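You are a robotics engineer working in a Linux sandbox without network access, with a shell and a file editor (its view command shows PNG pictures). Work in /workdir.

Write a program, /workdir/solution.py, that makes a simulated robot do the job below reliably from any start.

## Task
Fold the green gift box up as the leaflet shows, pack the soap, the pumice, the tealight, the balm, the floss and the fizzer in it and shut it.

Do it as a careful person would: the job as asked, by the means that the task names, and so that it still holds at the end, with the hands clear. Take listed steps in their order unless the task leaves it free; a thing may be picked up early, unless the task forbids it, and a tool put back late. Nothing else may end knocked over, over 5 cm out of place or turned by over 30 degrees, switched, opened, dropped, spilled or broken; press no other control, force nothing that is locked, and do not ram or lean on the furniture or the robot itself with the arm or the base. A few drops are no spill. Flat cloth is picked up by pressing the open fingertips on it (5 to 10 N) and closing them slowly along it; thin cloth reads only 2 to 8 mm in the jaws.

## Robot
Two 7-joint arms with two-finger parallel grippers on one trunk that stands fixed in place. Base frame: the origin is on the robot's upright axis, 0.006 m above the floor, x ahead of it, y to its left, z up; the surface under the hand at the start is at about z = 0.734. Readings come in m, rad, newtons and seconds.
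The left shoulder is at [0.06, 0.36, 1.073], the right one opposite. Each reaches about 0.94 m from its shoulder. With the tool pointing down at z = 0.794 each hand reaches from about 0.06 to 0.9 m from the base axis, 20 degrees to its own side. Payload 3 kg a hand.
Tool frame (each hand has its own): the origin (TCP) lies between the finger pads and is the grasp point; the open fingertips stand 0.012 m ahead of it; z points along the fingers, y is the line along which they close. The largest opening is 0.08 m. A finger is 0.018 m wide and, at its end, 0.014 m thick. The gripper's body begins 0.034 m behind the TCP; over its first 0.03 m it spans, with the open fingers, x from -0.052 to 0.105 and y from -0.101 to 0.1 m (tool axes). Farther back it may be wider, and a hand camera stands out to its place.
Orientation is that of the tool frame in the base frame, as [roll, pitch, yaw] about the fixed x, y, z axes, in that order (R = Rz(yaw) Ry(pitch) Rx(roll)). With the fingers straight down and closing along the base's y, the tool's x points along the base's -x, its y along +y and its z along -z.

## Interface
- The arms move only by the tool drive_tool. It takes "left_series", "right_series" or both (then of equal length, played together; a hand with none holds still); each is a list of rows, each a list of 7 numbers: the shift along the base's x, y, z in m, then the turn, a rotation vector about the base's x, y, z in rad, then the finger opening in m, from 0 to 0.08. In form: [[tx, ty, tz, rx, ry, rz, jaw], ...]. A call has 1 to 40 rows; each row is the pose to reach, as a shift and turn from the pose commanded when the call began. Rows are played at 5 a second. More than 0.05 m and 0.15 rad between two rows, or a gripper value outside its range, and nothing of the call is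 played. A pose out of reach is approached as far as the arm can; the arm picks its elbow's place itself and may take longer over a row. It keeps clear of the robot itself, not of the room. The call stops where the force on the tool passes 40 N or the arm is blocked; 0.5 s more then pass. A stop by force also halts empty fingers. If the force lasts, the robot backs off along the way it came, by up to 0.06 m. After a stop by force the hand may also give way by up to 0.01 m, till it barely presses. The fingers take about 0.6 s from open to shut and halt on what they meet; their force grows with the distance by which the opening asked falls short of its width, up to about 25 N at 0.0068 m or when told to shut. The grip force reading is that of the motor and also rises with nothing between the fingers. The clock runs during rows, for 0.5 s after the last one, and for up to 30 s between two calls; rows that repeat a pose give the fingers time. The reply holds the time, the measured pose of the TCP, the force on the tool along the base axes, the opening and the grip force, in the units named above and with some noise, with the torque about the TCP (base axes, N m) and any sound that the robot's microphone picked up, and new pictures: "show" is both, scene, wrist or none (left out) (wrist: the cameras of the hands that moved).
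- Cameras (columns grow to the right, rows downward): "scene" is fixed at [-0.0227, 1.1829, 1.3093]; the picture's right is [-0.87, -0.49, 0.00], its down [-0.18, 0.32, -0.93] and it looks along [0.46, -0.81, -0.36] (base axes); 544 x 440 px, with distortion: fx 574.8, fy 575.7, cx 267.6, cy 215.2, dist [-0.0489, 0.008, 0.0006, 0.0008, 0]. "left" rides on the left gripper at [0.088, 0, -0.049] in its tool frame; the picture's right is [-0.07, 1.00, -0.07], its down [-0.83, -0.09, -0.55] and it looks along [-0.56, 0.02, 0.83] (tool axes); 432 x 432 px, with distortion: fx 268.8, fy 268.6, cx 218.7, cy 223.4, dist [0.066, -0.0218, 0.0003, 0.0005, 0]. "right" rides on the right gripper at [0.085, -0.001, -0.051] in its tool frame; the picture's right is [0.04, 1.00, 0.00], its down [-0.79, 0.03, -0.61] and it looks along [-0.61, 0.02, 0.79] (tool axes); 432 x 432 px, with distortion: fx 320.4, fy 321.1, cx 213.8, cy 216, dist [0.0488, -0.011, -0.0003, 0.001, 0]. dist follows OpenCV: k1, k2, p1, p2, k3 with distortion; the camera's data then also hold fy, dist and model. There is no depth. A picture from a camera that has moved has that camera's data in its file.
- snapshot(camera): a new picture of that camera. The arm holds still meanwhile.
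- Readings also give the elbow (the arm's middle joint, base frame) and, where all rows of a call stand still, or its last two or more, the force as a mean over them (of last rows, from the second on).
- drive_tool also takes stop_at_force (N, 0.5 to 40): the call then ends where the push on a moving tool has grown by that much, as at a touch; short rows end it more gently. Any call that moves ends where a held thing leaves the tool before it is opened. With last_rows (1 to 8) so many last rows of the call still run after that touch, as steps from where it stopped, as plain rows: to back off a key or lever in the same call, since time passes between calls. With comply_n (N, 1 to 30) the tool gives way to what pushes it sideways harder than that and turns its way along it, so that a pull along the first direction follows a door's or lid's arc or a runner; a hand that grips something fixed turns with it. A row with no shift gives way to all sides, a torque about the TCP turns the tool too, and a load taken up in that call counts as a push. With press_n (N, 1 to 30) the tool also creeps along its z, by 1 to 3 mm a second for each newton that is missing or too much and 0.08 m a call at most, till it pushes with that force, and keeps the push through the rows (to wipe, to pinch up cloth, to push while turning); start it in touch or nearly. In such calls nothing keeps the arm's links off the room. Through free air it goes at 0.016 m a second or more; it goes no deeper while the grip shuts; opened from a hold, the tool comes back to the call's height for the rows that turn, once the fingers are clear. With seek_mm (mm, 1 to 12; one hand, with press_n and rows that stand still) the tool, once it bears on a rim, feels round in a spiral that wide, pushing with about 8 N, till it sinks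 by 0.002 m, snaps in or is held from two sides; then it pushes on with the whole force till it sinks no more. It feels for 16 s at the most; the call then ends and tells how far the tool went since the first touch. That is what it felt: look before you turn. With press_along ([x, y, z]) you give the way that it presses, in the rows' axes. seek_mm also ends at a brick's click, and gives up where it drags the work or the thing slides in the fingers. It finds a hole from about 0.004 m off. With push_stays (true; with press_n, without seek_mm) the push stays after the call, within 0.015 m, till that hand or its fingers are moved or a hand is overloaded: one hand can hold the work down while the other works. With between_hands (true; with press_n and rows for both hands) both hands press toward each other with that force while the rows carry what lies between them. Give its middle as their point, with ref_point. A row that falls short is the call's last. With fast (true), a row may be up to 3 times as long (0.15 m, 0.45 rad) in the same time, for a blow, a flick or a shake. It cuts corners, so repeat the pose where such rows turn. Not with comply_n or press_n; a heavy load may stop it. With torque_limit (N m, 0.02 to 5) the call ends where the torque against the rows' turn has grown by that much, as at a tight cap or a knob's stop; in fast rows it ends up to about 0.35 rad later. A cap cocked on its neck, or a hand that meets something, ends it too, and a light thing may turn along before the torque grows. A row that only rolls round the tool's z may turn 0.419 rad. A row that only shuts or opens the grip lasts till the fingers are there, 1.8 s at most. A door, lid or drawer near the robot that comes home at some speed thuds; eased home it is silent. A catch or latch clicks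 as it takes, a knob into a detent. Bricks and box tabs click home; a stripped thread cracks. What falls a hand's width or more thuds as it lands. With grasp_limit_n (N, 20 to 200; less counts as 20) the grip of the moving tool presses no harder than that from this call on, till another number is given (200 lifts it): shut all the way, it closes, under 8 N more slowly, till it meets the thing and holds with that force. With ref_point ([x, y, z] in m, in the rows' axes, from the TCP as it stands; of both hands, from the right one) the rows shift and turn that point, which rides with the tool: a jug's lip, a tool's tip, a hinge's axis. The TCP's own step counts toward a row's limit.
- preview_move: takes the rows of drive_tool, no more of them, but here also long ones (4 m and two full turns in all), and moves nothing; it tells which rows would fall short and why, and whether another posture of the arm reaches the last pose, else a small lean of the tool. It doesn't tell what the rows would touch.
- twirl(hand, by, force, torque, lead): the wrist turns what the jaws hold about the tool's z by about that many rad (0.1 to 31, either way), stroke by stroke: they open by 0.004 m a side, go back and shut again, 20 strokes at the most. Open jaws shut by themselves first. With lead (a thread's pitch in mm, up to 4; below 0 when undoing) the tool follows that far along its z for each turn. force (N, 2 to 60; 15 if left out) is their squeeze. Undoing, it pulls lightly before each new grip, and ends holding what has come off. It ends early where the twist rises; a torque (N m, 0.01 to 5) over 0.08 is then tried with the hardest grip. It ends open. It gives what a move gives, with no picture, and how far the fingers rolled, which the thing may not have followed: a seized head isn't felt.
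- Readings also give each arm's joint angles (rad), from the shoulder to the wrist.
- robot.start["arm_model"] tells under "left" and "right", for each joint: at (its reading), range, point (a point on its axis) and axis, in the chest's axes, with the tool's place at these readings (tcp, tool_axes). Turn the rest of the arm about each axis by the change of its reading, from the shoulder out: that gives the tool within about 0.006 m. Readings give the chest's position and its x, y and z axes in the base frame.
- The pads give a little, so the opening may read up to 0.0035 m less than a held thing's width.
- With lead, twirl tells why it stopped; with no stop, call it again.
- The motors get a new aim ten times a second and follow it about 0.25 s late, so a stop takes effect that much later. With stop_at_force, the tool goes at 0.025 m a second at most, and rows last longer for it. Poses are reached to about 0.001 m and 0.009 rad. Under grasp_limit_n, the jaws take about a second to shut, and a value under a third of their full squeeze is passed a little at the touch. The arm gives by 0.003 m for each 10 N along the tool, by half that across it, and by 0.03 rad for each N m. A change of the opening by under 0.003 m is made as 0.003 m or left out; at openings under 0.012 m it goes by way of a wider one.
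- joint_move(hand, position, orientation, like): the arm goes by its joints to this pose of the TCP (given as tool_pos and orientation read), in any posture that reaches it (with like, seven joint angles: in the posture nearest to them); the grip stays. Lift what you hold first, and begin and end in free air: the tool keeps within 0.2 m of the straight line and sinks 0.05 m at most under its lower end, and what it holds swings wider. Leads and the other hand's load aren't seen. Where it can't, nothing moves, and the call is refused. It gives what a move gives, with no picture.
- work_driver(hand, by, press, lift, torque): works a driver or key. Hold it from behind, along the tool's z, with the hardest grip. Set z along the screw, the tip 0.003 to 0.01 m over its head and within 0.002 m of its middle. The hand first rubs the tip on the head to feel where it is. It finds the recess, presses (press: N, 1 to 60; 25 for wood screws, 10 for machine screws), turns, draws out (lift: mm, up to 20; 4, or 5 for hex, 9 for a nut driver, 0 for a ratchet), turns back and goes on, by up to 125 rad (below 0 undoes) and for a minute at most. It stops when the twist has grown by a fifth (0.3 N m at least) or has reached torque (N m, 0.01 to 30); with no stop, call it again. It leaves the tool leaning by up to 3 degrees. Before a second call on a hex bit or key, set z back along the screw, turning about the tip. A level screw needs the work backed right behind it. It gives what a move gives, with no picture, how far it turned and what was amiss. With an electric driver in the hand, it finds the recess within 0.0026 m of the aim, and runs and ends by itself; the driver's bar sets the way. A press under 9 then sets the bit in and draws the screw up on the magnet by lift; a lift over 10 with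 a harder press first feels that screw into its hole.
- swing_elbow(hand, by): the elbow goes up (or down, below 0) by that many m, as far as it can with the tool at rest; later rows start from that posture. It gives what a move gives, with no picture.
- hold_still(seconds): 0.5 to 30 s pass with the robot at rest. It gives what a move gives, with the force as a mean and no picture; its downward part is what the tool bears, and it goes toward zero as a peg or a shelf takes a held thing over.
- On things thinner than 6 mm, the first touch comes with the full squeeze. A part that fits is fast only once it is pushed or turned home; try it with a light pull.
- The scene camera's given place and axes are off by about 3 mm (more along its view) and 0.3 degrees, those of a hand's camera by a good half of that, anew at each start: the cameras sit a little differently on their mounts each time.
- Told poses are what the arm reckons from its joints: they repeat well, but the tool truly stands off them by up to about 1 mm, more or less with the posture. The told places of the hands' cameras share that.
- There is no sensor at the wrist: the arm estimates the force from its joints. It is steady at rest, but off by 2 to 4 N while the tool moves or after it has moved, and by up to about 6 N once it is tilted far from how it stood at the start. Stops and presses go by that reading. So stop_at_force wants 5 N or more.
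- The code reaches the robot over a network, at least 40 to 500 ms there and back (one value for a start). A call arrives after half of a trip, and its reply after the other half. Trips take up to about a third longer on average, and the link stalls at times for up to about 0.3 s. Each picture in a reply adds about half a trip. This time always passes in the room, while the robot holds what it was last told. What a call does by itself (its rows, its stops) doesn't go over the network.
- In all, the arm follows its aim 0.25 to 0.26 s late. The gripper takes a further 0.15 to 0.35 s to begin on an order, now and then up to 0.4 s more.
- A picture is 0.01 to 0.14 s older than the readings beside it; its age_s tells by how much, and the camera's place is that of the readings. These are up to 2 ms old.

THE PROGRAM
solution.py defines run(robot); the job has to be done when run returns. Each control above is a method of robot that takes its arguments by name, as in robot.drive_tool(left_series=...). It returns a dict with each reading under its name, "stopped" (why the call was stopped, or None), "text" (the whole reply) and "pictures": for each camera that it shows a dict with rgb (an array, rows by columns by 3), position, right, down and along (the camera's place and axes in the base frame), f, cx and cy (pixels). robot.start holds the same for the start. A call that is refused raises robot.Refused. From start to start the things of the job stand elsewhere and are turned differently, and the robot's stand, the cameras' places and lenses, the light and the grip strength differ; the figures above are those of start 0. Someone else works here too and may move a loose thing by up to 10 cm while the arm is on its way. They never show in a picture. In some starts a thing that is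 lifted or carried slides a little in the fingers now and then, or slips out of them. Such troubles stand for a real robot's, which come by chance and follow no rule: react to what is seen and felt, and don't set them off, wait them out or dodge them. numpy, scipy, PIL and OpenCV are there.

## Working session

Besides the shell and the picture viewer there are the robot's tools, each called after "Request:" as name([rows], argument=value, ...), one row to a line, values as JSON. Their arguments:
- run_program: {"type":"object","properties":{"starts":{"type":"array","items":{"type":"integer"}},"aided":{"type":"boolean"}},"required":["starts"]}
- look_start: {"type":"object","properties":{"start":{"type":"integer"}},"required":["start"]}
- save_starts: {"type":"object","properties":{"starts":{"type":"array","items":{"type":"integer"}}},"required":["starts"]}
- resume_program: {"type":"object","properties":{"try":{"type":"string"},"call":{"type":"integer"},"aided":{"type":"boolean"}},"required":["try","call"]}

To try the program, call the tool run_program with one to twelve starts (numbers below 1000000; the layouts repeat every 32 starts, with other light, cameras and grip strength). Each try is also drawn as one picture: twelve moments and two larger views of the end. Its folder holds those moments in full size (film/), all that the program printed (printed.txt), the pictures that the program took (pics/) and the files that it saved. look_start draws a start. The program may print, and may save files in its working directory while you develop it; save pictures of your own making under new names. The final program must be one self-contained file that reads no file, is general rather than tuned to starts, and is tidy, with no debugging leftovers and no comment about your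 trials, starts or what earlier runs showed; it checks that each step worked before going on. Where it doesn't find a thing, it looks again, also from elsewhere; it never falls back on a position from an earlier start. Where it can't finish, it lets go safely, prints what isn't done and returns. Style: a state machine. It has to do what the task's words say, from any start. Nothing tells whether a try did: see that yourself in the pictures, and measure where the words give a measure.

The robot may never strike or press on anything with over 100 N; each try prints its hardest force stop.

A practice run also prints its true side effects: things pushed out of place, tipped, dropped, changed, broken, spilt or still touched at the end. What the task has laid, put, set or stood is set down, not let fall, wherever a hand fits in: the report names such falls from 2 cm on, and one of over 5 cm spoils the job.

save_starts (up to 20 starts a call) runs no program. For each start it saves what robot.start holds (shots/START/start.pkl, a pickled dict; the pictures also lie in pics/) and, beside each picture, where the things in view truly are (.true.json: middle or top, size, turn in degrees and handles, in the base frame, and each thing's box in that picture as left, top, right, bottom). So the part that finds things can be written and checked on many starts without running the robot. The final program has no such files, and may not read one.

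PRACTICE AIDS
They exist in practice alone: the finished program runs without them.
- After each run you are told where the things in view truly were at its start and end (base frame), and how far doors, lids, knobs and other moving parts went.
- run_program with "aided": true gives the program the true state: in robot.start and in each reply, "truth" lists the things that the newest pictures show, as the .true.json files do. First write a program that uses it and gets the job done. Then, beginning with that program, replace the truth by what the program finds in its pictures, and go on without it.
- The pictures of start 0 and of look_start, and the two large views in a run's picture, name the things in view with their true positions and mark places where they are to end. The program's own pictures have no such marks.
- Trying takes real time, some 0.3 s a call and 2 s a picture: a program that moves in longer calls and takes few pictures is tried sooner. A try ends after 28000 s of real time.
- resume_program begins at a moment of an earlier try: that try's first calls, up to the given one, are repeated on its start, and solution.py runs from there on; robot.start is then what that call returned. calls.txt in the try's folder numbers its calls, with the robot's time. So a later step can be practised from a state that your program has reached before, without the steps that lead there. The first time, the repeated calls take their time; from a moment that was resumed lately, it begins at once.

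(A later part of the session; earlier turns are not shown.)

```bash
cd /workdir; cat src/g_job.py
```

```text
# ---------------------------------------------------------------- the job

SURVEY = ((340, 450, 450, 450), (600, 450, 720, 450), (640, 300, 850, 330),     # the left camera's x and y,
          (640, 160, 850, 70), (560, 160, 640, 130), (450, 160, 460, 160))      # and the x and y that it faces
OVER_EDGE, ON_TABLE, TURNING = 25, 108, 140     # how far behind the table's edge the box is worked on
SIDES = ('left side', 'right side')
EARS = ('left front ear', 'left back ear', 'right front ear', 'right back ear')
FRONT = ('front', 'top', 'inner')
HINGES, WINGS = ('back', 'lid'), ('left wing', 'right wing')
LID = (*HINGES, *WINGS, 'flap')


class Job:
    """The state machine. A state looks, does what is still to do and returns the state to go on with."""

    def __init__(self, robot):
        self.arms, self.tries = Arms(robot), Counter()
        self.table, self.edge, self.edge_range, self.first_views = 736.0, None, None, []
        self.box, self.unchanged = None, []     # the box as it should be, and as it may be if the last stroke failed
        self.things, self.fallen, self.failed_grips = {}, set(), []
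        self.to_do = ['fold the box', 'pack the things', 'shut the box']

    def run(self):
        state = self.find_box
        try:
            while state:
                try:
                    state = state()
                except Trouble as trouble:
                    print(f'{state.__name__}: {trouble}')
                    self.let_go()
                    self.insist(state.__name__.replace('_', ' '), 24 if state == self.pack else 10)
        except GiveUp as reason:
            self.let_go()
            print(f"Could not {reason}. Not done: {', '.join(self.to_do)}.")

    def may_try(self, what, times):
        self.tries[what] += 1
        return self.tries[what] <= times

    def insist(self, what, times):
        if not self.may_try(what, times):
            raise GiveUp(what)

    def expect(self, folds):
        """Note what the next stroke is to bring about; gives the box as it is before that."""
        sprung_back = self.box.folded({name: angle / 2 for name, angle in folds.items()})
        self.unchanged, self.box = [self.box] + [sprung_back] * bool(folds), self.box.folded(folds)
        return self.unchanged[0]

    # -- states

    def find_box(self):
        self.first_views = self.survey()
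        blank = Box((0, 0, self.table), 0).found_in(self.first_views)
        if blank is None:
            raise Trouble('the flat box is not to be seen')
        self.box = blank.snapped(self.first_views, z_spread=30)
        self.edge_range, self.table = [200, self.box.origin[0]], self.box.origin[2]
        del self.tries['feel for the edge']
        return self.feel_table

    def feel_table(self):
        """Feel for table just behind the edge that was seen, and for air just before it."""
        if not self.may_try('feel for the edge', 3):
            return self.find_box
        self.edge = find_table_edge([self.first_views[:2], self.first_views[2:]], self.table, *self.edge_range)
        self.note_survey(self.first_views)

        def room(k, x):
            point = self.edge.point(k * x, -5)[None]
            return min(room_among(self.things.values(), point), self.box.distance(point)[0], 45) - abs(x - 170) / 100

        spots = {k: max(range(120, 380, 10), key=lambda x: room(k, x)) for k in SIDE}

        def touches(y, *depths):
            self.arms.travel({k: self.edge.side(k, x, y, 25) for k, x in spots.items()}, self.table + 60)
            self.arms.go({k: self.edge.side(k, x, y, 10) for k, x in spots.items()}, 6)
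            for depth in depths:
                self.arms.go({k: self.edge.side(k, x, y, -depth) for k, x in spots.items()}, 2, wait=1)
                if max(map(self.arms.held_up, SIDE)) > 3.5:
                    break
            return [self.arms.held_up(k) > 1.5 for k in SIDE]

        if not all(touches(-5, 3, 6, 9, 12)):
            self.edge_range[0] = self.edge.origin[0] + 4
            raise Trouble("the table's edge is farther than it looked")
        self.table = self.edge.origin[2] = self.box.origin[2] = np.mean([self.arms.measured(k)[2] for k in SIDE]) - TIP
        if any(touches(-24, 5)):
            self.edge_range[1] = self.edge.origin[0] - 4
            raise Trouble("the table's edge is nearer than it looked")
        return self.check_cameras

    def check_cameras(self):
        self.hover(ELBOWS_UP)
        views = self.arms.look()
        blank = self.box.fitted(views)
        earlier = self.first_views if np.linalg.norm(blank.origin - self.box.origin) < 7 else self.survey()
        self.arms.camera_errors = camera_errors(blank, earlier + views)
        return self.check_hands

    def check_hands(self):
        self.hover(ELBOWS_UP)
        self.see_box(())
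        self.hover(ELBOWS_WIDE)
        for k, view in zip(SIDE, self.arms.look()):
            self.arms.correct(k, hand_error(self.box, view))
        return self.raise_sides

    def raise_sides(self):
        self.see_box([name for name in SIDES + EARS if self.box.folds[name]])
        for k, side in SIDE.items():
            step = f'raise the {side} side'
            if self.box.folds[f'{side} side'] < (84, 80, 76, 65)[self.tries[step]]:
                if self.is_ready(OVER_EDGE, k, slack=1):
                    self.insist(step, 3)
                    box = self.expect({f'{side} side': 92, f'{side} front ear': -33, f'{side} back ear': -33})
                    raise_side(self.arms, box, k, 9 * self.tries[step])
                return self.raise_sides
        return self.turn_ears

    def turn_ears(self):
        self.see_box(SIDES + EARS)
        for k, side in reversed(SIDE.items()):
            ears = {end: name for end, name in ((-1, f'{side} front ear'), (1, f'{side} back ear'))
                    if self.box.folds[name] < 62}
            if ears:
                if self.is_ready(ON_TABLE, k):
                    self.insist(f'turn the {side} ears in', 3)
                    fold_ears(self.arms, self.expect(dict.fromkeys(ears.values(), 85)), k, list(ears))
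                return self.turn_ears
        self.slide_box(ON_TABLE, -1)    # taking it between the hands stands the sides straight again
        return self.fold_front

    def fold_front(self):
        self.see_box(SIDES + FRONT if self.box.folds['front'] else SIDES)
        step, rolled = 'fold the front wall and seat its tabs', self.box.folds['front'] > 80
        if rolled and ('click' in self.arms.sounds or not self.may_try('press the tabs again', 2)):
            self.box = self.box.folded(dict.fromkeys(FRONT + SIDES + ('left front ear', 'right front ear'), 90))
            return self.crease_lid
        if self.is_ready(ON_TABLE, -1):
            self.insist(step, 6)
            box, self.arms.sounds = self.expect(dict.fromkeys(FRONT, 90)), ''
            (straddle_front if rolled else roll_front)(self.arms, box, -1)
            lock_front(self.arms, box, -1)
        return self.fold_front

    def crease_lid(self):
        if self.box.folds['flap']:
            self.see_box(LID, lift=50)
        else:
            self.see_box(HINGES + WINGS if self.box.folds['back'] else ())
        nearer = self.hand_for(self.box.point(0, 220))
        for k, name in ((1, 'right wing'), (-1, 'left wing'), (nearer, 'flap')):
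            if self.box.folds[name] < 30:
                if self.is_ready(ON_TABLE):
                    self.insist(f'crease the {name}', 3)
                    box = self.expect({name: 56, 'back': 33 if name == 'flap' else 44})
                    (crease_flap if name == 'flap' else crease_wing)(self.arms, box, k)
                return self.crease_lid
        self.to_do = ['pack the things', 'shut the box']
        return self.pack

    def pack(self):
        contents = self.see_contents(self.see_box(HINGES))
        if not self.is_ready(ON_TABLE, slack=5):
            return self.pack
        fallen_in = [name for name in self.fallen if is_inside(self.box, self.things[name].place)]
        for name in [*fallen_in, *KINDS]:
            if name not in contents or not self.lies_well(contents[name]) and self.may_try(f'tidy the {name}', 2):
                self.insist(f'pack the {name}', 10)
                self.hover(ELBOWS_UP)
                thing = self.see_thing(name)
                if not self.lies_well(thing) or name in self.fallen and self.may_try(f'lay the {name} anew', 4):
                    self.move_thing(thing, [], into_box=True)
                else:
                    self.fallen.discard(name)
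                return self.pack
        self.to_do = ['shut the box']
        return self.shut_lid

    def shut_lid(self):
        self.insist('shut the lid', 4)
        self.hover(ELBOWS_WIDE)
        box = self.expect(dict.fromkeys(LID, 90))
        k = 1 if (wrap(box.yaw + 90) > 0) == (box.origin[0] > 500) else -1     # so that the other arm has room
        if box.folds['back'] + box.folds['lid'] < 150:
            lower_lid(self.arms, box, k)
        tuck_flap(self.arms, box, k)
        press_lid(self.arms, box, k)
        return self.check_lid

    def check_lid(self):
        views = self.see_box(HINGES)
        shut = self.box.folded(dict.fromkeys(LID, 90))
        if (self.box.folds['back'] + self.box.folds['lid'] < 176
                or any(shut.folded({name: 10}).cover(views) > shut.cover(views) for name in (*WINGS, 'flap'))):
            return self.shut_lid
        print('The box is folded, packed and shut.')
        return None

    # -- looking

    def survey(self):
        """Views of the whole table; each survey is taken from a little elsewhere."""
        self.tries['survey'] += 1
        aside = 40 * ((self.tries['survey'] - 1) % 3)
        self.arms.go({k: raised(q, self.table + 330) for k, q in self.arms.aim.items()})
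        views = []
        for x, y, to_x, to_y in SURVEY:
            self.arms.go({k: self.arms.facing(k, (x, -k * (y + aside), self.table + 410), (to_x, -k * to_y, self.table))
                          for k in SIDE}, 45)
            views += self.arms.look()
        return views

    def hover(self, postures=None, lift=0):
        """Bring both hands to where their cameras see the box from either side; lifted, they see all of the lid."""
        x, y, _ = self.edge.local(self.box.point(0, 50 + 0.7 * lift))
        frame = Frame(self.edge.point(x, max(y, 75)), self.edge.yaw)
        self.arms.settle({k: leaned(k, frame.side(k, 110, 0, 195 + lift, 0, 80), frame.origin) for k in SIDE},
                         self.table + 110, postures)

    def see_box(self, names, lift=0):
        """Look at the box, and update its place and the named creases."""
        for attempt in range(4):
            self.hover(lift=60 if attempt == 2 else lift)
            views = self.arms.look()
            box = self.box.fitted(views, names)
            box = max([box] + [other.fitted(views, names) for other in self.unchanged], key=lambda b: b.merit(views))
            if box.support(views) > 0.4:
                moved, self.box, self.unchanged = np.linalg.norm(box.origin - self.box.origin), box, []
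                if moved < 30:
                    return views
            elif attempt == 2:
                self.hover(ELBOWS_UP)
                self.box = self.box.found_in(self.survey()) or self.box
        raise Trouble("the box doesn't look as it should")

    def is_on_table(self, places):
        depth = self.edge.local(places)[..., 1]
        return (depth > 0) & (depth < 520) & (np.linalg.norm(places[..., :2], axis=-1) < 980)

    def note(self, found):
        """Note where these things lie on the table, unless an overturned thing may have been taken for them."""
        for name, thing in found.items():
            packed = name not in self.fallen and is_inside(self.box, self.things.get(name, thing).place)
            if not packed and room_among([other for other in self.others(thing) if other.plain], thing.place[None]) > 0:
                self.things[name] = thing

    def note_survey(self, views, wanted=None):
        """Note the things in these views; a fallen one that is wanted may be known by its outline alone."""
        middles = [view.eye + view.axes[:, 2] * (self.table - view.eye[2]) / view.axes[2, 2] for view in views]
        patches = [Patch(view, middle, 300) for view, middle in zip(views, middles)]
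        found = find_things(patches, self.is_on_table)
        self.note(found)
        if wanted in self.fallen - set(found):
            others = self.others(self.things[wanted])
            allowed = [self.is_on_table(patch.places) & patch.is_free(others) for patch in patches]
            match = best_match(wanted, patches, allowed, FACES[0])
            if match.score > GOOD_OUTLINE:
                self.things[wanted] = match

    def see_contents(self, views):
        """The things that lie in the box, less those that fell and want a closer look."""
        found = find_things([Patch(view, self.box.point(0, 10, 3), 120) for view in views],
                            lambda places: is_inside(self.box, places))
        found |= {name: thing for name, thing in self.things.items() if thing.plain and is_inside(self.box, thing.place)}
        contents = {name: thing.snapped(views, self.things.get(name, thing).scale)
                    for name, thing in found.items() if name not in self.fallen}
        self.things.update(contents)
        return contents

    def others(self, thing):
        return [other for other in self.things.values() if other.name != thing.name]

    def lies_well(self, thing):
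        """Whether the thing lies flat on the box's floor and leaves room for the lid."""
        return thing.flat and thing.place[2] < self.table + 6 and room_for_lid(self.box, thing.outline()[0]) > -2

    def hand_for(self, place):
        return min(SIDE, key=lambda k: np.linalg.norm(from_shoulder(k, place)))

    def reach(self, k, q):
        """Bring one hand to this pose, while the other one stands clear."""
        self.arms.travel({k: q, -k: self.edge.side(-k, 400, 150, 195, 0, 80)}, self.table + 135)

    def look_down(self, place, aside=0):
        k = self.hand_for(place)
        q = pose((place[0], place[1] - k * aside, self.table + 215), 180 + 90 * k, -20, 0, 80, self.arms.mounts[k][0])
        self.reach(k, leaned(k, q, place))
        return self.arms.look([k])[0]

    def see_near(self, last):
        """The thing as it now lies near its last known place, or None."""
        floor = vec(*last.place[:2], self.table + 3 * is_inside(self.box, last.place))
        views = [self.look_down(floor)]
        if last.name in self.fallen or last.plain or is_inside(self.box, floor):
            views.append(self.look_down(floor, 90))
            return (find_fallen(last.name, views, floor, self.others(last))
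                    or find_fallen(last.name, views[::-1], floor, self.others(last)))
        found = find_things([Patch(views[0], floor, 150)], self.is_on_table)
        self.note(found)
        return found[last.name].snapped(views) if last.name in found else None

    def see_thing(self, name):
        """Where the thing lies now: where it was last seen, or wherever a new survey shows it."""
        for _ in range(4):
            last = self.things.get(name)
            thing = last and self.see_near(last)
            if not thing or not self.is_on_table(thing.place):
                self.fallen |= {name} & set(self.things)
                self.note_survey(self.survey(), name)
                continue
            self.things[name] = thing
            if np.linalg.norm((thing.place - last.place)[:2]) < 30:
                return thing
        raise Trouble(f'the {name} is not to be seen')

    # -- making room

    def stand(self, depth, k):
        """Where the box is to stand: square to the edge, within reach and not too near the shoulder on side k."""
        aside = next((x for x in range(0, 70, 5)
                      if not k or np.linalg.norm(from_shoulder(k, self.edge.point(k * (240 - x), -30))) > 305), 70)
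        return Frame(self.edge.point(-k * aside, min(depth, max(85, 580 - self.edge.origin[0]))), self.edge.yaw)

    def is_ready(self, depth, k=0, slack=2):
        """Whether the box and the arms are ready for a stroke of hand k; if not, takes a step toward that."""
        x, y, _ = self.stand(depth, k).local(self.box.origin)
        slack *= max(1, self.tries['slide the box into place'] / 3)
        if abs(x) > 12 * slack or abs(y) > 5 * slack or abs(wrap(self.box.yaw - self.edge.yaw)) > 2.5 * slack:
            self.slide_box(depth, k)
            return False
        del self.tries['slide the box into place']
        self.hover(ELBOWS_WIDE)
        return True

    def slide_box(self, depth, k):
        """Clear the way and slide the box toward its stand; large turns are made in steps, well on the table."""
        turn = wrap(self.box.yaw + 90)
        goal = self.stand(depth if abs(turn) < 50 else ON_TABLE, k)
        if abs(turn) > 100:
            goal = Frame(self.edge.point(0, TURNING), -90 + 90 * np.sign(turn))
        way = [self.box.toward(goal, share) for share in np.linspace(0, 1, 11)]
        if not self.clear(way):
            self.insist('slide the box into place', 9)
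            self.hover(ELBOWS_WIDE)
            if self.may_try('feel beside the box', 1):
                feel_beside(self.arms, self.box)
            box, self.box = self.expect({}), Box(way[-1].origin, way[-1].yaw, self.box.folds)
            slide(self.arms, box, way)

    def room_from_work(self, places, way):
        """How far these places lie outside of where the hands work and where the box is to slide."""
        x, y, _ = self.edge.local(places).T
        left, right = (self.edge.local(self.stand(0, k).origin)[0] for k in (1, -1))
        rooms = [np.max([0.6 * left - 245 - x, x - 0.6 * right - 245, y - 400], 0)]
        for frame in way:
            x, y, _ = frame.local(places).T
            rooms += [Box(frame.origin, frame.yaw, self.box.folds).distance(places) - 42,
                      np.hypot(abs(x) - 145, y - 25) - 62]
        return np.min(rooms, 0)

    def clear(self, way):
        """Put aside the things that lie in the way; tells whether there were any."""
        while len(self.things) < len(KINDS) and self.may_try('find all the things', 2):
            self.note_survey(self.survey())
        in_the_way = [thing for thing in self.things.values()
                      if not is_inside(self.box, thing.place) and self.room_from_work(thing.place, way) < 0]
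        if in_the_way:
            self.hover(ELBOWS_UP)
        for thing in sorted(in_the_way, key=lambda thing: thing.place[0]):
            self.insist(f'put the {thing.name} aside', 6)
            self.move_thing(self.see_thing(thing.name), way)
        return bool(in_the_way)

    def free_place(self, k, thing, others, way):
        places = np.array([self.edge.point(k * x, y) for x in range(260, 580, 15) for y in range(80, 340, 15)])
        ends = [-400, 400] + [other.place[1] for other in self.things.values()]
        rooms = [self.room_from_work(places, way) - 20, (room_among(others, places[:, None]) - 70) / 2,
                 REACH - 60 - np.array([np.linalg.norm(from_shoulder(k, place)) for place in places]),
                 places[:, 1] - min(ends), max(ends) - places[:, 1]]
        return places[np.argmax(np.minimum(rooms, 0).sum(0) - np.linalg.norm(places - thing.place, axis=1) / 30)]

    # -- carrying

    def move_thing(self, thing, way, into_box=False):
        """Carry the thing into the box, or else to a free place from which it can be packed."""
        k, others = self.hand_for(thing.place), self.others(thing)
        grip = choose_grip(k, thing, others, self.box, self.failed_grips) if thing.flat else None
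        if grip is None:
            return self.set_free(k, thing)
        across = thing.round or abs(wrap(grip[3] - thing.yaw, 180)) < 10
        if into_box and across and np.abs(grip[4:6]).max() < 1:
            laid = choose_slot(thing, [other for other in others if is_inside(self.box, other.place)], self.box)
            goal = pose(laid.place + (0, 0, GRIP_HEIGHT), 180 + 22 * k + wrap(laid.yaw - 22 * k, 180))
        else:
            laid = replace(thing, place=self.free_place(k, thing, others, way))
            goal = opened(shifted(grip, laid.place - thing.place), 0)
        self.take(k, thing, grip)
        return self.carry(k, laid, goal)

    def set_free(self, k, thing):
        """Nudge a thing that stands on its edge or lies in a corner toward where it has the most room."""
        def room(way):
            place = (thing.place + way)[None]
            walls = (room_for_lid(self.box, place) if is_inside(self.box, thing.place) else
                     min(self.box.distance(place)[0], self.edge.local(place)[0, 1]))
            return min(walls, 60) + min(room_among(self.others(thing), place), 30) / 2

        way = max((rz(thing.yaw + turn)[:, 1] * 28 for turn in range(0, 360, 45 if thing.flat else 180)), key=room)
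        above = thing.place + (0, 0, thing.size[2] + 18) + 2 * unit(way)
        self.reach(k, leaned(k, pose(above, 180 + 45 * k + wrap(thing.yaw + 90 - 45 * k, 180)), above))
        self.fallen.add(thing.name)
        nudge(self.arms, k, way, not thing.flat)

    def take(self, k, thing, grip):
        self.reach(k, shifted(grip, (0, 0, 55)))
        patch = Patch(self.arms.look([k])[0], thing.place, 70)
        near = np.linalg.norm(patch.places - thing.place, axis=2) < 9
        if (patch.search(thing.name, near, thing.face if thing.plain else None).score < 0.3
                and self.may_try(f'look again for the {thing.name}', 3)):
            raise Trouble(f'the {thing.name} is no longer under the hand')
        self.failed_grips.append(grip)
        with suppress(Trouble):
            self.arms.go({k: grip}, 5, stop_at_force=12)
        if np.linalg.norm((self.arms.aim[k] - grip)[:3]) > 5:
            raise Trouble(f'the fingers find no room beside the {thing.name}')
        grip = self.arms.aim[k]
        self.arms.go({k: opened(grip, 0)}, wait=3, grasp_limit_n=20)
        if abs(self.arms.measured(k)[6] + 1 - width_of(thing, grip[3])) > 6:
            self.arms.go({k: grip}, wait=2)
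            raise Trouble(f'the {thing.name} is not in the grip as it should be')
        self.arms.load = k, thing, opened(self.failed_grips.pop(), 0)

    def carry(self, k, laid, goal):
        """Carry what the hand holds to where it is to lie, and set it down there."""
        start, lead = opened(self.arms.aim[k], 0), goal[:3] - laid.place
        self.arms.go({k: [np.r_[point + lead, start[3:]] for point in lift_way(self.box, k, start[:3] - lead)]
                      + [np.r_[point + lead, goal[3:]] for point in lift_way(self.box, k, laid.place)[::-1]]}, 24)
        set_down(self.arms, k, goal, 5 if is_inside(self.box, laid.place) else 16)
        self.things[laid.name], self.arms.load = laid, None
        self.fallen.discard(laid.name)
        self.arms.go({k: shifted(self.arms.aim[k], (0, 0, 60))}, 15, grasp_limit_n=200)

    def let_go(self):
        """Put back what is carried, open the hands and draw them clear."""
        if self.arms.load:
            k, thing, grip = self.arms.load
            with suppress(Trouble):
                self.arms.go({k: opened(self.arms.aim[k], 0)}, wait=3)
                if self.arms.measured(k)[6] > 10:
                    self.carry(k, thing, grip)
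        if self.arms.load:
            if self.arms.measured(k)[6] > 10:
                with suppress(Trouble):
                    self.arms.go({k: shifted(self.arms.aim[k], (0, 0, -55))}, 5, stop_at_force=8)
            self.things[thing.name] = replace(thing, place=vec(*self.arms.aim[k][:2], self.table))
            self.fallen.add(thing.name)
            self.arms.load = None
        for k in SIDE:
            with suppress(Trouble):
                q = opened(self.arms.aim[k], max(25, self.arms.measured(k)[6] + 4))
                self.arms.go({k: q}, wait=3, grasp_limit_n=200)
        for k in SIDE:
            with suppress(Trouble):
                q = self.arms.aim[k]
                back = shifted(q, -40 * axes(q)[:, 2] * (q[2] < self.table + 170))
                self.arms.go({k: [back, raised(back, self.table + 170)]}, 10)


def run(robot):
    Job(robot).run()
```

```bash
cd /workdir; cat src/e_*.py
```

```text
# ---------------------------------------------------------------- strokes on the box

INNER_EDGE, OUTER_EDGE = (-HALF, 0, TIP), (HALF, 0, TIP)    # of the fingertips


def clamp(frame, k, x, y, z, tilt=0):
    """A hand's pose against the box's side, leaned inward if it is far away."""
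    for lean in range(0, 25, 2):
        q = frame.side(k, x, y, z + 2 * HALF * sind(max(tilt - lean, -1.3)), tilt - lean, at=INNER_EDGE)
        if np.linalg.norm(from_shoulder(k, q[:3] - 207 * axes(q)[:, 2])) < REACH:
            break
    return q


def side_grip(box, frame, k, gap, z=0):
    """Hand k beside the box's side, this much higher than in the grip, when the box lies in that frame."""
    about = -1 if abs(wrap(box.yaw + 90)) > 100 else 1
    frame, fold = Frame(frame.origin, frame.yaw + 90 * (about - 1)), box.folds[f'{SIDE[about * k]} side']
    y = 45 if min(box.folds['left side'], box.folds['right side']) > 60 else 25 * about    # raised sides are slippery,
    if fold > 60:                                                                          # so push on the back ears
        return clamp(frame, k, 93 + gap + max(gap, 0), y, 2.5 + z, 2)
    return clamp(frame, k, 91.5 + 37 * cosd(fold) + gap, y, 1.5 + z)


def feel_beside(arms, box):
    """Touch the table beside the box, to learn the hands' exact heights."""
    for z, step in ((60, 30), (5, 12), (-4.5, 1.6)):
        arms.go({k: side_grip(box, box, k, 8, z) for k in SIDE}, step, wait=1)
    for k in SIDE:
        if abs(3 - arms.held_up(k)) < 2:
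            arms.correct(k, vec(0, 0, 3 - arms.held_up(k)))


def slide(arms, box, way):
    """Take the box between both hands and slide it through these frames."""
    for gap, z, step in ((8, 60, 30), (8, 6, 12), (8, 0, 2), (-1.8, 0, 3)):
        arms.go({k: side_grip(box, way[0], k, gap, z) for k in SIDE}, step)
    arms.go({k: [side_grip(box, frame, k, -1.8) for frame in way] for k in SIDE}, 11, 3.5, wait=1)
    for gap, z, step in ((7, 1.5, 5), (9, 60, 30)):
        arms.go({k: side_grip(box, way[-1], k, gap, z) for k in SIDE}, step)


def raise_side(arms, box, k, seconds):
    """Lift a side from under the table's edge and crease it well past upright."""
    def under(reach, z, y=-52, tilt=30):
        return box.side(k, 91.5 + reach, y, z, tilt, at=(-HALF, 0, 3))

    def lifting(angle, y=-52):
        return under(37 * cosd(angle) + 1.5 * sind(angle), 37 * sind(angle), y)

    def pushing(angle, tilt=8, radius=29):
        c, s = cosd(angle), sind(angle)
        return box.side(k, 91.5 + radius * c + 1.5 * s, -10, 1.5 + radius * s - 1.5 * c, tilt, at=INNER_EDGE)

    def holding(z):
        return box.side(-k, 42, 40, z, 13, 30, OUTER_EDGE)

    arms.go({-k: [holding(60), holding(7)], k: [under(50, 60, tilt=12), under(50, 10)]}, 20)
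    arms.go({-k: holding(-5), k: under(50, 0)}, 2.5)
    arms.go({k: [*map(lifting, range(0, 71, 10)), lifting(85, -30), pushing(112, 25), pushing(125, 15)]}, 5, 4)
    arms.go({k: [pushing(140), pushing(162)]}, 2, 4, wait=5 * seconds)
    arms.go({k: [pushing(140), pushing(115, radius=31), pushing(100, radius=55)]}, 8)
    arms.go({-k: holding(60), k: pushing(90, radius=80)}, 20)


def fold_ears(arms, box, k, ends):
    """Sweep a side's ears (-1 the front one, 1 the back one) round until they lie against it."""
    def holding(z):
        return box.side(-k, 60, 25, z, 5, 30, OUTER_EDGE)

    def sweep(end, angle, radius, corner, z, x=93):
        c, s = cosd(angle), sind(angle)
        return box.side(k, x - radius * s + 1.5 * c, end * (61 + radius * c + 1.5 * s), z, 8,
                        at=(corner * HALF, -19 * end, -4))

    arms.go({-k: [holding(60), holding(7)], k: sweep(ends[0], 0, 24, -1, 80, 140)})
    arms.go({-k: holding(-3)}, 2.5)
    for end in ends:
        arms.go({k: [sweep(end, 0, 24, -1, z, 140) for z in (80, 32)]}, 20)
        arms.go({k: [sweep(end, *stage) for stage in (
            (0, 36, -1, 32), (30, 38, -1, 32), (60, 37, -1, 33), (90, 35, -1, 35),
            (105, 19, 1, 36), (125, 27, 1, 35), (145, 31, 1, 34), (160, 32, 1, 34))]}, 8, wait=12)
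        arms.go({k: [sweep(end, *stage) for stage in ((120, 33, 1, 34), (80, 33, 1, 38), (70, 35, 1, 80))]}, 12)
    arms.go({-k: holding(60)}, 20)


def front_grip(box, k, z=12, jaw=0, y=-60.5):
    return box.side(k, 62, y, z, 11, jaw)


def roll_front(arms, box, k):
    """Raise the front wall, roll its top and inner wall over the ears and down inside, and pinch them together."""
    def holding(z):
        return box.side(-k, 36, 86, z, 6, 80, OUTER_EDGE)

    def under(y, z, x=87, tilt=35):
        return box.side(k, x, y, z, tilt, 36, (-HALF, 36.4, -2))

    def behind(wall, top, radius, gap=1.5):
        c, s = cosd(wall + top), sind(wall + top)
        return box.side(k, 50, -64 - 38 * cosd(wall) - radius * c - gap * s, 1.5 + 38 * sind(wall) + radius * s - gap * c,
                        10, 40, (0, 20 + THICK, TIP))

    def cupping(wall, jaw=80, roll=30, gap=1.5, up=0):
        return box.side(k, 54, -64 - 38 * cosd(wall) - gap, max(1.5 + 38 * sind(wall), 15) + up, 10, jaw,
                        (0, -jaw / 2, TIP - 6), roll)

    def over(angle):
        c, s = cosd(angle), sind(angle)
        return box.side(k, 54 + angle / 10, -57 + 25 * c + 1.5 * s, 41 - 25 * s + 1.5 * c, 10, 40, (0, 20, TIP))

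    def astride(inner, jaw, z=5):
        return front_grip(box, k, z, jaw, inner - jaw / 2)

    wall, creased = box.folds['front'], box.folds['top'] + box.folds['inner'] > 60
    approach = ([cupping(wall, gap=9, up=up) for up in (60, 5)] if creased else
                [under(-128, 80, 110, 15), under(-128, 10, 110)])
    arms.go({-k: [holding(60), holding(7)], k: approach}, 20)
    arms.go({-k: holding(-5)}, 2.5)
    if creased:
        arms.go({k: [*map(cupping, np.linspace(wall, 90, 6)), *(cupping(90, jaw, 34) for jaw in range(72, 31, -8))]}, 4, wait=1)
        arms.go({k: cupping(90, 32, 15)}, 3, 4)
    else:
        arms.go({k: [under(-128, -1, 110), *(under(*yz) for yz in (
            (-128, -1), (-126, 22), (-113, 44), (-95, 58), (-78, 63), (-62, 64)))]}, 6, wait=12)
        arms.go({k: [under(-95, 58), under(-118, 45), under(-150, 45, 90), behind(30, 0, 35, 8)]}, 11)
        arms.go({k: [behind(60, 0, 35), behind(90, 0, 35, 5), behind(90, 20, 35), behind(90, 45, 36), behind(90, 70, 40),
                     over(0)]}, 3, 4)
    arms.go({k: [*map(over, (25, 50, 70)), astride(-42, 40, 10)]}, 3, 4)
    arms.go({k: [astride(-40, jaw) for jaw in (40, 36, 32, 28, 25)]}, 4, wait=1)
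    arms.go({-k: holding(60)}, 15)
    for inner, jaw in ((-45.5, 20), (-49.5, 16), (-53.5, 12), (-57.5, 6)):
        arms.go({k: astride(inner, jaw)}, 3, wait=2)


def straddle_front(arms, box, k):
    arms.go({k: front_grip(box, k, 70, 34)})
    arms.go({k: front_grip(box, k, 5, 34)}, 12)
    arms.go({k: front_grip(box, k, 5, 13)}, wait=3)


def lock_front(arms, box, k):
    """With the double wall pinched so that its tabs meet their slots, press them home."""
    def pressing(z):
        return box.side(-k, 62, -58, z, 13, at=(0, 7, TIP))

    arms.go({-k: [pressing(70), pressing(50)], k: front_grip(box, k, 5)}, 15)
    arms.go({-k: pressing(34)}, 2.5, wait=2)
    arms.go({k: front_grip(box, k, 5, 13)}, wait=3)
    if 'click' not in arms.sounds:
        arms.go({-k: pressing(31)}, 1, wait=8)
    arms.go({-k: [pressing(48), pressing(70)], k: [front_grip(box, k, z, 30) for z in (5, 70)]}, 8)


def take_front(arms, box, k, other):
    arms.go({k: [front_grip(box, k, 70, 30), front_grip(box, k, 12, 30)], -k: other}, 20)
    arms.go({k: [front_grip(box, k, 12, 14), front_grip(box, k)]}, wait=4)


def leave_front(arms, box, k):
    arms.go({k: front_grip(box, k, 12, 30)}, wait=3)
    arms.go({k: front_grip(box, k, 70, 30)}, 20)


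def crease_wing(arms, box, k):
    """Stand the back wall and lid up, pinch a wing and turn it inward."""
    def under(angle, x=100, tilt=35, jaw=80, radius=126):
        return box.side(k, x, 65.5 + radius * cosd(angle), radius * sind(angle) - 21.5, tilt, jaw, (-HALF, jaw / 2, TIP))

    def pinching(angle, jaw=0, back=0):
        return box.side(k, 86.7 + 9 * cosd(angle), 64 - 9 * sind(angle), 117, 25, jaw, (-HALF, 0, TIP + back), swing=-angle)

    back = box.folds['back']
    take_front(arms, box, -k, box.side(k, 160, 110, 130, 20, 80))
    if back < 35:
        tipping = [swung(front_grip(box, -k), box.point(0, -65.5), box.turn[:, 0], angle) for angle in (0, 10, 20)]
        arms.go({-k: tipping}, turn=4)
        arms.go({k: [under(37, 140, 28), under(37)]}, 15)
        arms.go({-k: tipping[::-1]}, turn=4)
    else:
        arms.go({k: [under(37, 140, 28), under(min(back - 9, 37), 115), under(min(back - 9, 37))]}, 15)
    arms.go({-k: front_grip(box, -k, 10)})
    arms.go({k: [under(50), under(65), under(80, 98, 30), under(90, 96, 25, radius=138)]}, 10, wait=5)
    arms.go({k: [under(90, 96, 25, jaw, 138) for jaw in (70, 60, 50, 40, 30, 20, 12)] + [pinching(0)]}, wait=4)
    arms.go({k: list(map(pinching, range(15, 106, 15)))}, wait=12)
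    arms.go({k: [pinching(80), pinching(60), pinching(60, 25)]}, wait=3)
    arms.go({k: pinching(60, 25, 60)}, 10)
    arms.go({k: box.side(k, 130, 50, 190, 5, 30)})
    leave_front(arms, box, -k)


def crease_flap(arms, box, k):
    """Pinch the lid's flap from above and bend it inward."""
    def pinching(angle, jaw=0, roll=0, out=0, up=0):
        return box.side(k, 45, 64 + 156.3 * cosd(angle) + out, 1.5 + 156.3 * sind(angle) + up, 10, jaw, (0, 0, TIP + 4), roll)

    slope = box.folds['back'] + 0.76 * box.folds['lid']
    take_front(arms, box, -k, pinching(slope, 70, 0, 10, 70))
    arms.go({-k: front_grip(box, -k, 10), k: pinching(slope, 70, 0, 10)}, 15)
    arms.go({k: [pinching(slope, jaw, 0, min(10, jaw / 2 - 1.5)) for jaw in (50, 35, 28, 22, 16, 10, 3, 0)]}, wait=3)
    arms.go({k: [pinching(35, roll=15), pinching(22, roll=35)]}, 8, 5, wait=12)
    arms.go({k: [pinching(35), pinching(35, 40)]}, 8, 5, wait=3)
    arms.go({k: pinching(45, 40, up=70)}, 10)
    leave_front(arms, box, -k)


def ridge(slope):
    """Where (y, z) the crease between lid and flap is while the back wall stands and the lid slopes so."""
    return vec(64 - 118.3 * cosd(slope), 41 + 118.3 * sind(slope))


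def lower_lid(arms, box, k):
    """Swing the lid over by its flap and lead it down with the wings squeezed between the sides."""
    def holding(z):
        return box.side(-k, 20, -60, z, 38, at=OUTER_EDGE, swing=-58)

    def leading(yz, x=48):
        return leaned(k, box.side(k, x, *yz, 0, 66, (HALF, -33, TIP), -27, -90), box.point(k * x, *yz))

    def on_flap(back, lid, radius=13):
        turns = np.cumsum([back, lid, 60, -90])
        return vec(64, 1.5) + vec(38, 118.3, radius, 1.5) @ np.c_[cosd(turns), sind(turns)]

    def on_ridge(slope, squeeze=0):
        return leading(ridge(slope) - (slope / 8, 0), 48 - squeeze)

    def on_wing(slope, squeeze=0):
        return box.side(-k, 107 - squeeze, *(ridge(slope) - (0, 32)), 4, at=(-HALF, -THICK, TIP))

    start = on_flap(box.folds['back'], box.folds['lid'])
    stages = [stage for stage in ((45, 2), (57, 5), (69, 8), (80, 12), (87, 17), (90, 25, 11))
              if on_flap(*stage)[0] < start[0] - 5]
    arms.go({-k: [holding(110), holding(52)], k: [leading(start + (22, 70)), leading(start + (22, 0))]})
    arms.go({-k: holding(31)}, 2.5)
    arms.go({k: [leading(start)] + [leading(on_flap(*stage)) for stage in stages] + [on_ridge(54)]}, 9)
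    arms.go({-k: [holding(70), box.side(-k, 145, -58, 85, 12, swing=-28), on_wing(54, -43), on_wing(54)]}, 20)
    steps = ((54, 21), (44, 21), (34, 21), (24, 21), (23, 8))
    arms.go({k: [on_ridge(*step) for step in steps], -k: [on_wing(*step) for step in steps]}, 4)


def at_front(box, k, y, z):
    return box.side(k, 15, y, z, 15, 80, INNER_EDGE, swing=-90)


def tuck_flap(arms, box, k):
    """While one hand cages the lid and the back wall, the other pushes the flap in behind the front wall."""
    def caging(slope, up=0, back=0):
        q = box.side(-k, -8, 65.5, 0, 8, 80, (-HALF, 40, TIP), -22, 45)
        _, y, z = box.local(finger(q, -k)).T
        return shifted(q, box.turn @ (0, back, up + np.max(41 + (64 - y) * sind(slope) / cosd(slope) - z)))

    def on_flap(angle):
        c, s = cosd(angle - 20), sind(angle - 20)
        return at_front(box, k, *(ridge(20) + (-22 * c - 1.5 * s, -1.5 - 22 * s + 1.5 * c)))

    arms.go({-k: [raised(arms.aim[-k], box.origin[2] + 110), caging(20, 60, 14), caging(20, 10, 14)]}, 15)
    arms.go({-k: caging(20)}, 3)
    arms.go({k: [raised(arms.aim[k], box.origin[2] + 115), at_front(box, k, -72, 100), at_front(box, k, -72, 78)]}, 15)
    arms.go({k: list(map(on_flap, (60, 75, 90, 112)))}, 4, wait=1)
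    arms.go({k: at_front(box, k, -49, 44), -k: caging(10, -2)}, 2, wait=1)
    arms.go({k: [at_front(box, k, -62, 50), at_front(box, k, -62, 80)], -k: caging(6, -2)}, 8)
    arms.go({-k: caging(6, 10, 5)}, 8)
    arms.go({-k: shifted(caging(6, 110, 10), -60 * k * box.turn[:, 0])}, 15)


def press_lid(arms, box, k):
    """Press the lid home near its front."""
    arms.go({k: [at_front(box, k, -40, 80), at_front(box, k, -40, 62)]}, 12)
    arms.go({k: at_front(box, k, -40, 39.5)}, 2.5, wait=6)
    arms.go({k: at_front(box, k, -40, 100)}, 12)
```

```bash
cd /workdir; cat src/a_*.py src/d_*.py
```

```text
"""Fold the green gift box, pack the six things in it and shut it.

Lengths are in mm and angles in degrees. The box's own frame has its origin on the table under
the middle of its floor, x to the right and y toward the lid. A hand's pose is the vector
[x, y, z, heading, tilt, roll, jaw]; the heading is the side on which its camera stands.
"""
import copy
import itertools
import re
from collections import Counter
from contextlib import suppress
from dataclasses import dataclass, replace

import cv2
import numpy as np
from scipy.ndimage import map_coordinates
from scipy.optimize import minimize
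from scipy.spatial import ConvexHull
from scipy.spatial.transform import Rotation

SIDE = {-1: 'left', 1: 'right'}
FLIP = np.diag([1.0, -1.0, -1.0])
TIP, HALF, THICK = 12.0, 8.7, 13.5      # a fingertip's lead on the TCP, half width and thickness
REACH = 785                             # how far from its shoulder an upright hand works
WEIGHTS = (1, 2.5, 1.5)                 # how much brightness, red to green and green to blue count in an edge


class Trouble(Exception):
    """A step went wrong and may be tried again."""


class GiveUp(Exception):
    """The job can't be finished."""


# ---------------------------------------------------------------- geometry

def vec(*values):
    return np.array(values, float)


def unit(v):
    return v / np.linalg.norm(v, axis=-1, keepdims=True)


def cosd(angle):
    return np.cos(np.radians(angle))


def sind(angle):
    return np.sin(np.radians(angle))


def wrap(angle, period=360):
    return (angle + period / 2) % period - period / 2


def rz(angle):
    c, s = cosd(angle), sind(angle)
    return np.array([[c, -s, 0], [s, c, 0], [0, 0, 1]])


def axes(q):
    """The tool's axes in a pose."""
    return Rotation.from_euler('ZYX', q[3:6], degrees=True).as_matrix() @ FLIP


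def angles(tool_axes, near):
    """Heading (the one nearest to `near`), tilt and roll of these tool axes."""
    heading, tilt, roll = Rotation.from_matrix(tool_axes @ FLIP).as_euler('ZYX', degrees=True)
    return near + wrap(heading - near), tilt, roll


def pose(point, heading=180, tilt=0, roll=0, jaw=0, at=(0, 0, TIP)):
    """The pose that puts the tool's point `at` on `point`."""
    q = vec(0, 0, 0, heading, tilt, roll, jaw)
    q[:3] = np.asarray(point) - axes(q) @ at
    return q


def shifted(q, shift):
    return np.r_[q[:3] + shift, q[3:]]


def opened(q, jaw):
    return np.r_[q[:6], np.clip(jaw, 0, 80)]


def raised(q, z):
    return shifted(q, (0, 0, max(z - q[2], 0)))


def swung(q, point, axis, angle):
    """The pose turned about a line."""
    turn = Rotation.from_rotvec(np.radians(angle) * axis).as_matrix()
    return np.r_[point + turn @ (q[:3] - point), angles(turn @ axes(q), q[3]), q[6]]


def from_shoulder(k, point):
    return np.r_[point[:2] - (60, -360 * k), 0]


def leaned(k, q, point):
    """The pose, leaned about the point toward the shoulder as far as the arm's reach needs."""
    axis = unit(np.cross(from_shoulder(k, q), (0, 0, 1)))
    for angle in range(0, 41, 2):
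        lean = swung(q, point, axis, angle)
        if np.linalg.norm(from_shoulder(k, lean[:3] - 207 * axes(lean)[:, 2])) < REACH:
            break
    return lean


def finger(q, sign, rise=0):
    """Points round one finger, that far up from its tip."""
    corners = [(x, sign * (q[6] / 2 + y), TIP - rise) for x in (-HALF, 0, HALF) for y in (0, THICK + 0.35 * rise)]
    return q[:3] + np.array(corners) @ axes(q).T


class Frame:
    """A frame that lies on the table."""

    def __init__(self, origin, yaw):
        self.origin, self.yaw, self.turn = np.array(origin, float), yaw, rz(yaw)

    def point(self, x, y, z=0):
        return self.origin + self.turn @ vec(x, y, z)

    def local(self, points):
        return (points - self.origin) @ self.turn

    def toward(self, other, share):
        return Frame(self.origin + share * (other.origin - self.origin),
                     self.yaw + share * wrap(other.yaw - self.yaw))

    def side(self, k, x, y, z, tilt=0, jaw=0, at=(0, 0, TIP), roll=0, swing=0):
        """A pose of the hand on side k (-1 left, 1 right), mirrored for the left one.

        Unswung, the camera points outward; `at` is (outward, toward the lid, along the fingers).
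        """
        heading = 180 + wrap(self.yaw + 90) + k * (90 + swing)
        return pose(self.point(k * x, y, z), heading, tilt, k * roll, jaw, (at[0], -k * at[1], at[2]))


def robust_step(misfit, guess, spread, noise):
    """A better guess, with little heed to misfits beyond the noise; `spread` is how far it is apt to lie from 0."""
    now = misfit(guess)
    slopes = np.column_stack([misfit(guess + nudge) - now for nudge in 0.01 * np.eye(len(guess))]) / 0.01
    step, prior = np.zeros(len(guess)), (3 / spread) ** 2
    for scale in noise * np.geomspace(3, 1, 12):
        weighted = slopes.T / (1 + ((now + slopes @ step) / scale) ** 2)
        step = -np.linalg.solve(weighted @ slopes + np.diag(prior), weighted @ now + prior * guess)
    return guess + step


def read(image, pixels, order=1):
    return map_coordinates(image, [pixels[..., 1], pixels[..., 0]], order=order, mode='nearest')


class View:
    """A picture from a hand's camera, less the part that its fingers hide."""

    def __init__(self, picture, hand, shift=0):
        self.eye = 1000 * np.asarray(picture['position'], float) + shift
        self.axes = np.column_stack([picture['right'], picture['down'], picture['along']])
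        self.focal = vec(picture['f'], picture.get('fy', picture['f']))
        self.centre = vec(picture['cx'], picture['cy'])
        self.dist = picture.get('dist', np.zeros(5))
        r, g, b = np.moveaxis(np.log(cv2.GaussianBlur(np.float32(picture['rgb']), (0, 0), 0.7) + 10), 2, 0)
        flanks = [(8, sign * (hand[6] / 2 + y), z) for sign in (-1, 1) for y in (10, 12) for z in (-10, -13, -16)]
        white = self.project(hand[:3] + flanks @ axes(hand).T)      # the fingers' pale flanks show the colour cast
        self.colour = np.dstack([image - np.median(read(image, white)) for image in ((r + g) / 2, r - g, g - b)])
        self.clear = np.ones(r.shape, np.uint8)
        for sign in (-1, 1):
            outline = self.project(np.r_[finger(hand, sign, -2), finger(hand, sign, 45)])
            cv2.fillConvexPoly(self.clear, cv2.convexHull(np.int32(outline)), 0)
        self.clear = cv2.erode(self.clear, np.ones((13, 13)), borderValue=0)
        card = np.median(np.r_[(g - r)[(g - r > 0.14) & (g - b > 0.05)], np.full(500, 0.36)])
        self.green = np.float32(np.clip(np.minimum(g - r - 0.45 * card, g - b + 0.2) / (0.4 * card), -1, 1) * self.clear)
        self.green_shape = cv2.morphologyEx(self.green, cv2.MORPH_CLOSE, np.ones((7, 7)))[::2, ::2]

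    def corrected(self, error):
        """The view with its camera shifted (three lengths) and turned (three angles) in its own axes."""
        view = copy.copy(self)
        view.eye = self.eye + self.axes @ error[:3]
        view.axes = self.axes @ Rotation.from_rotvec(error[3:], degrees=True).as_matrix()
        return view

    def project(self, points):
        seen = (points - self.eye) @ self.axes
        x, y = np.moveaxis(np.clip(seen[..., :2] / np.maximum(seen[..., 2:], 1), -1.3, 1.3), -1, 0)
        k1, k2, p1, p2, k3 = self.dist
        r = x * x + y * y
        gain = 1 + r * (k1 + r * (k2 + r * k3))
        return self.centre + self.focal * np.stack(
            [x * gain + 2 * p1 * x * y + p2 * (r + 2 * x * x),
             y * gain + 2 * p2 * x * y + p1 * (r + 2 * y * y)], -1)

    def shows(self, pixels):
        return read(self.clear, pixels, order=0) > 0

    def plan(self, image, xs, ys, z):
        """The image laid out on a level plane (rows along x), and where it is known."""
        x, y = np.meshgrid(xs, ys, indexing='ij')
        pixels = self.project(np.dstack([x, y, np.full(x.shape, z)])).astype(np.float32)
        return (cv2.remap(image, pixels, None, cv2.INTER_LINEAR, borderMode=cv2.BORDER_REPLICATE),
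                self.shows(pixels))


def find_table_edge(groups, z, nearest, farthest):
    """The frame on the table's front edge: the line that is an edge in each group of views."""
    xs, ys = np.arange(180, 680, 1.5), np.arange(-540, 541, 6.0)
    slopes = np.tan(np.radians(np.arange(-12, 12.1, 0.2)))
    rows = np.arange(len(xs))[:, None] + slopes[:, None, None] * ys / 1.5
    columns = np.broadcast_to(np.arange(len(ys)), rows.shape)
    score = (xs > nearest) & (xs < farthest)
    for group in groups:
        total, count = 0, 0
        for view in group:
            image, known = view.plan(view.colour, xs, ys, z)
            rise = np.linalg.norm(np.gradient(cv2.GaussianBlur(image, (0, 0), 1.5), axis=0) * WEIGHTS, axis=2)
            total, count = total + np.tanh(rise / 0.05) * known, count + known
        total, count = (map_coordinates(np.float32(a), [rows, columns], order=1).sum(2) for a in (total, count))
        score = score * (total + 8) / (count + 30)
    slope, row = np.unravel_index(score.argmax(), score.shape)
    return Frame((xs[row], 0, z), -90 - np.degrees(np.arctan(slopes[slope])))


# ---------------------------------------------------------------- moving

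# Joint angles with the hand 420 and 670 from the shoulder. Wide elbows keep the wrists apart and off their
# straight position while both hands work on the box; with the elbows up, a hand turns and reaches farthest.
ELBOWS_WIDE = vec(-63, 55, 101, 145, -61, 67, -11), vec(-31, 57, 72, 94, -56, 73, -38)
ELBOWS_UP = vec(25, -12, 10, 150, 0, 40, -55), vec(18, 28, 5, 98, 0, 54, -65)


class Arms:
    """Both arms, known by their sides k, and the pose that each was last told."""

    def __init__(self, robot):
        self.robot, self.reply, self.sounds, self.postures = robot, robot.start, '', ELBOWS_UP
        self.load = None    # while a thing is carried: the hand, the thing and the pose in which it was taken
        self.camera_errors, self.wide_errors = dict.fromkeys(SIDE, np.zeros(6)), dict.fromkeys(SIDE, np.zeros(3))
        self.aim = dict.fromkeys(SIDE, pose((0, 0, 0), jaw=80))
        self.aim = {k: self.measured(k) for k in SIDE}
        views = {k: View(robot.start['pictures'][side], self.aim[k]) for k, side in SIDE.items()}
        self.mounts = {k: ((views[k].eye - q[:3]) @ axes(q), axes(q).T @ views[k].axes) for k, q in self.aim.items()}

    def error(self, k):
        return self.wide_errors[k] * (self.postures is ELBOWS_WIDE)

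    def correct(self, k, error):
        """Note that, with wide elbows, the hand stands this far from where it is reckoned to."""
        self.wide_errors[k], self.aim[k] = self.wide_errors[k] + error, shifted(self.aim[k], error)

    def measured(self, k):
        place, turn, width = (np.asarray(self.reply[f'{SIDE[k]}_{name}']) for name in ('tool_pos', 'orientation', 'width'))
        turn = Rotation.from_euler('xyz', turn).as_matrix()
        return np.r_[1000 * place + self.error(k), angles(turn, self.aim[k][3]), 1000 * width]

    def held_up(self, k):
        """How far something keeps the hand above its aim."""
        return self.measured(k)[2] - self.aim[k][2]

    def facing(self, k, eye, target, down=(1, 0, 0)):
        """The pose in which the hand's camera looks from `eye` at `target`."""
        along = unit(np.subtract(target, eye))
        right = unit(np.cross(down, along))
        place, camera_axes = self.mounts[k]
        return pose(eye, *angles(np.c_[right, np.cross(along, right), along] @ camera_axes.T, 180), 80, place)

    def rows(self, stages, step, turn):
        rows = [self.aim]
        for goals in stages:
            last = rows[-1]
            ways = [np.abs(q - last[k]) for k, q in goals.items()]
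            count = int(max(max(np.linalg.norm(w[:3]) / step, np.hypot(w[3] + w[5], w[4]) / turn) for w in ways) - 1e-6) + 1
            rows += [{k: opened(last[k] + (q - last[k]) * n / count, q[6]) for k, q in goals.items()}
                     for n in range(1, count + 1)]
        return rows[1:]

    def go(self, paths, step=30, turn=8, wait=0, **options):
        """Lead the hands through their poses together, by `step` mm and `turn` degrees a row at most."""
        paths = {k: np.atleast_2d(path) for k, path in paths.items()}
        rows = self.rows([{k: path[min(i, len(path) - 1)] for k, path in paths.items()}
                          for i in range(max(map(len, paths.values())) + wait)], step, turn)
        while rows:
            aims = dict(self.aim)
            try:
                self.play(rows[:40], options)
                rows = rows[40:]
            except Trouble as trouble:
                slip = re.search(r'row (\d+).*left the tool', str(trouble))
                if self.load or not slip:       # card may slide from between the fingers, a thing may not
                    raise
                rows = self.rows([aims | row for row in rows[int(slip[1]) - 1:]], step, turn)

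    def play(self, rows, options):
        def change(start, q):
            turn = Rotation.from_matrix(axes(q) @ axes(start).T).as_rotvec()
            return np.r_[(q - start)[:3] / 1000, turn, q[6] / 1000].tolist()

        series = {f'{SIDE[k]}_series': [change(self.aim[k], row[k]) for row in rows] for k in rows[0]}
        self.order('drive_tool', rows[-1], **series, **options)

    def order(self, control, goals, **arguments):
        try:
            self.reply = getattr(self.robot, control)(**arguments)
        except self.robot.Refused as refusal:
            raise Trouble(refusal) from None
        self.aim.update(goals)
        self.sounds += str(self.reply.get('heard', ''))
        if self.reply['stopped'] or 'out of reach' in self.reply['text']:
            self.aim = {k: opened(self.measured(k), self.aim[k][6]) for k in SIDE}
            raise Trouble(self.reply['stopped'] or 'a pose is out of reach')

    def travel(self, goals, z, **options):
        """Rise to this height, cross over and come down on the goals."""
        self.go({k: [raised(self.aim[k], z), raised(goal, z), goal] for k, goal in goals.items()}, 36, **options)

    def settle(self, goals, z, postures=None):
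        """Travel to goals that lie in free air, and there take up these postures or regain the last ones."""
        with suppress(Trouble):
            self.travel(goals, z)
        postures = self.postures = postures or self.postures
        for k, q in goals.items():
            like = postures[0] + (postures[1] - postures[0]) * (np.linalg.norm(from_shoulder(k, q)) - 420) / 250
            off = np.degrees(self.reply[f'{SIDE[k]}_joint angles']) - like
            if abs(off[1]) > 8 or np.abs(off).max() > 30 or not np.allclose(self.aim[k][:6], q[:6]):
                self.take_posture(k, q, like)

    def take_posture(self, k, q, like):
        """Go to the pose by the joints; where the arm finds no way, change the posture by halves."""
        place, turn = (q[:3] - self.error(k)) / 1000, Rotation.from_matrix(axes(q)).as_euler('xyz')
        for share in (1, 1, 0.5, 1, 0.5, 1):
            joints = share * np.radians(like) + (1 - share) * np.asarray(self.reply[f'{SIDE[k]}_joint angles'])
            with suppress(Trouble):
                self.order('joint_move', {k: opened(q, self.aim[k][6])}, hand=SIDE[k], position=place.tolist(),
                           orientation=turn.tolist(), like=joints.tolist())
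                if share == 1:
                    return
        raise Trouble(f'the {SIDE[k]} arm finds no way into its posture')

    def look(self, sides=SIDE):
        pictures = {k: self.robot.snapshot(camera=SIDE[k])['pictures'][SIDE[k]] for k in sides}
        return [View(pictures[k], self.measured(k), self.error(k)).corrected(self.camera_errors[k]) for k in sides]
```

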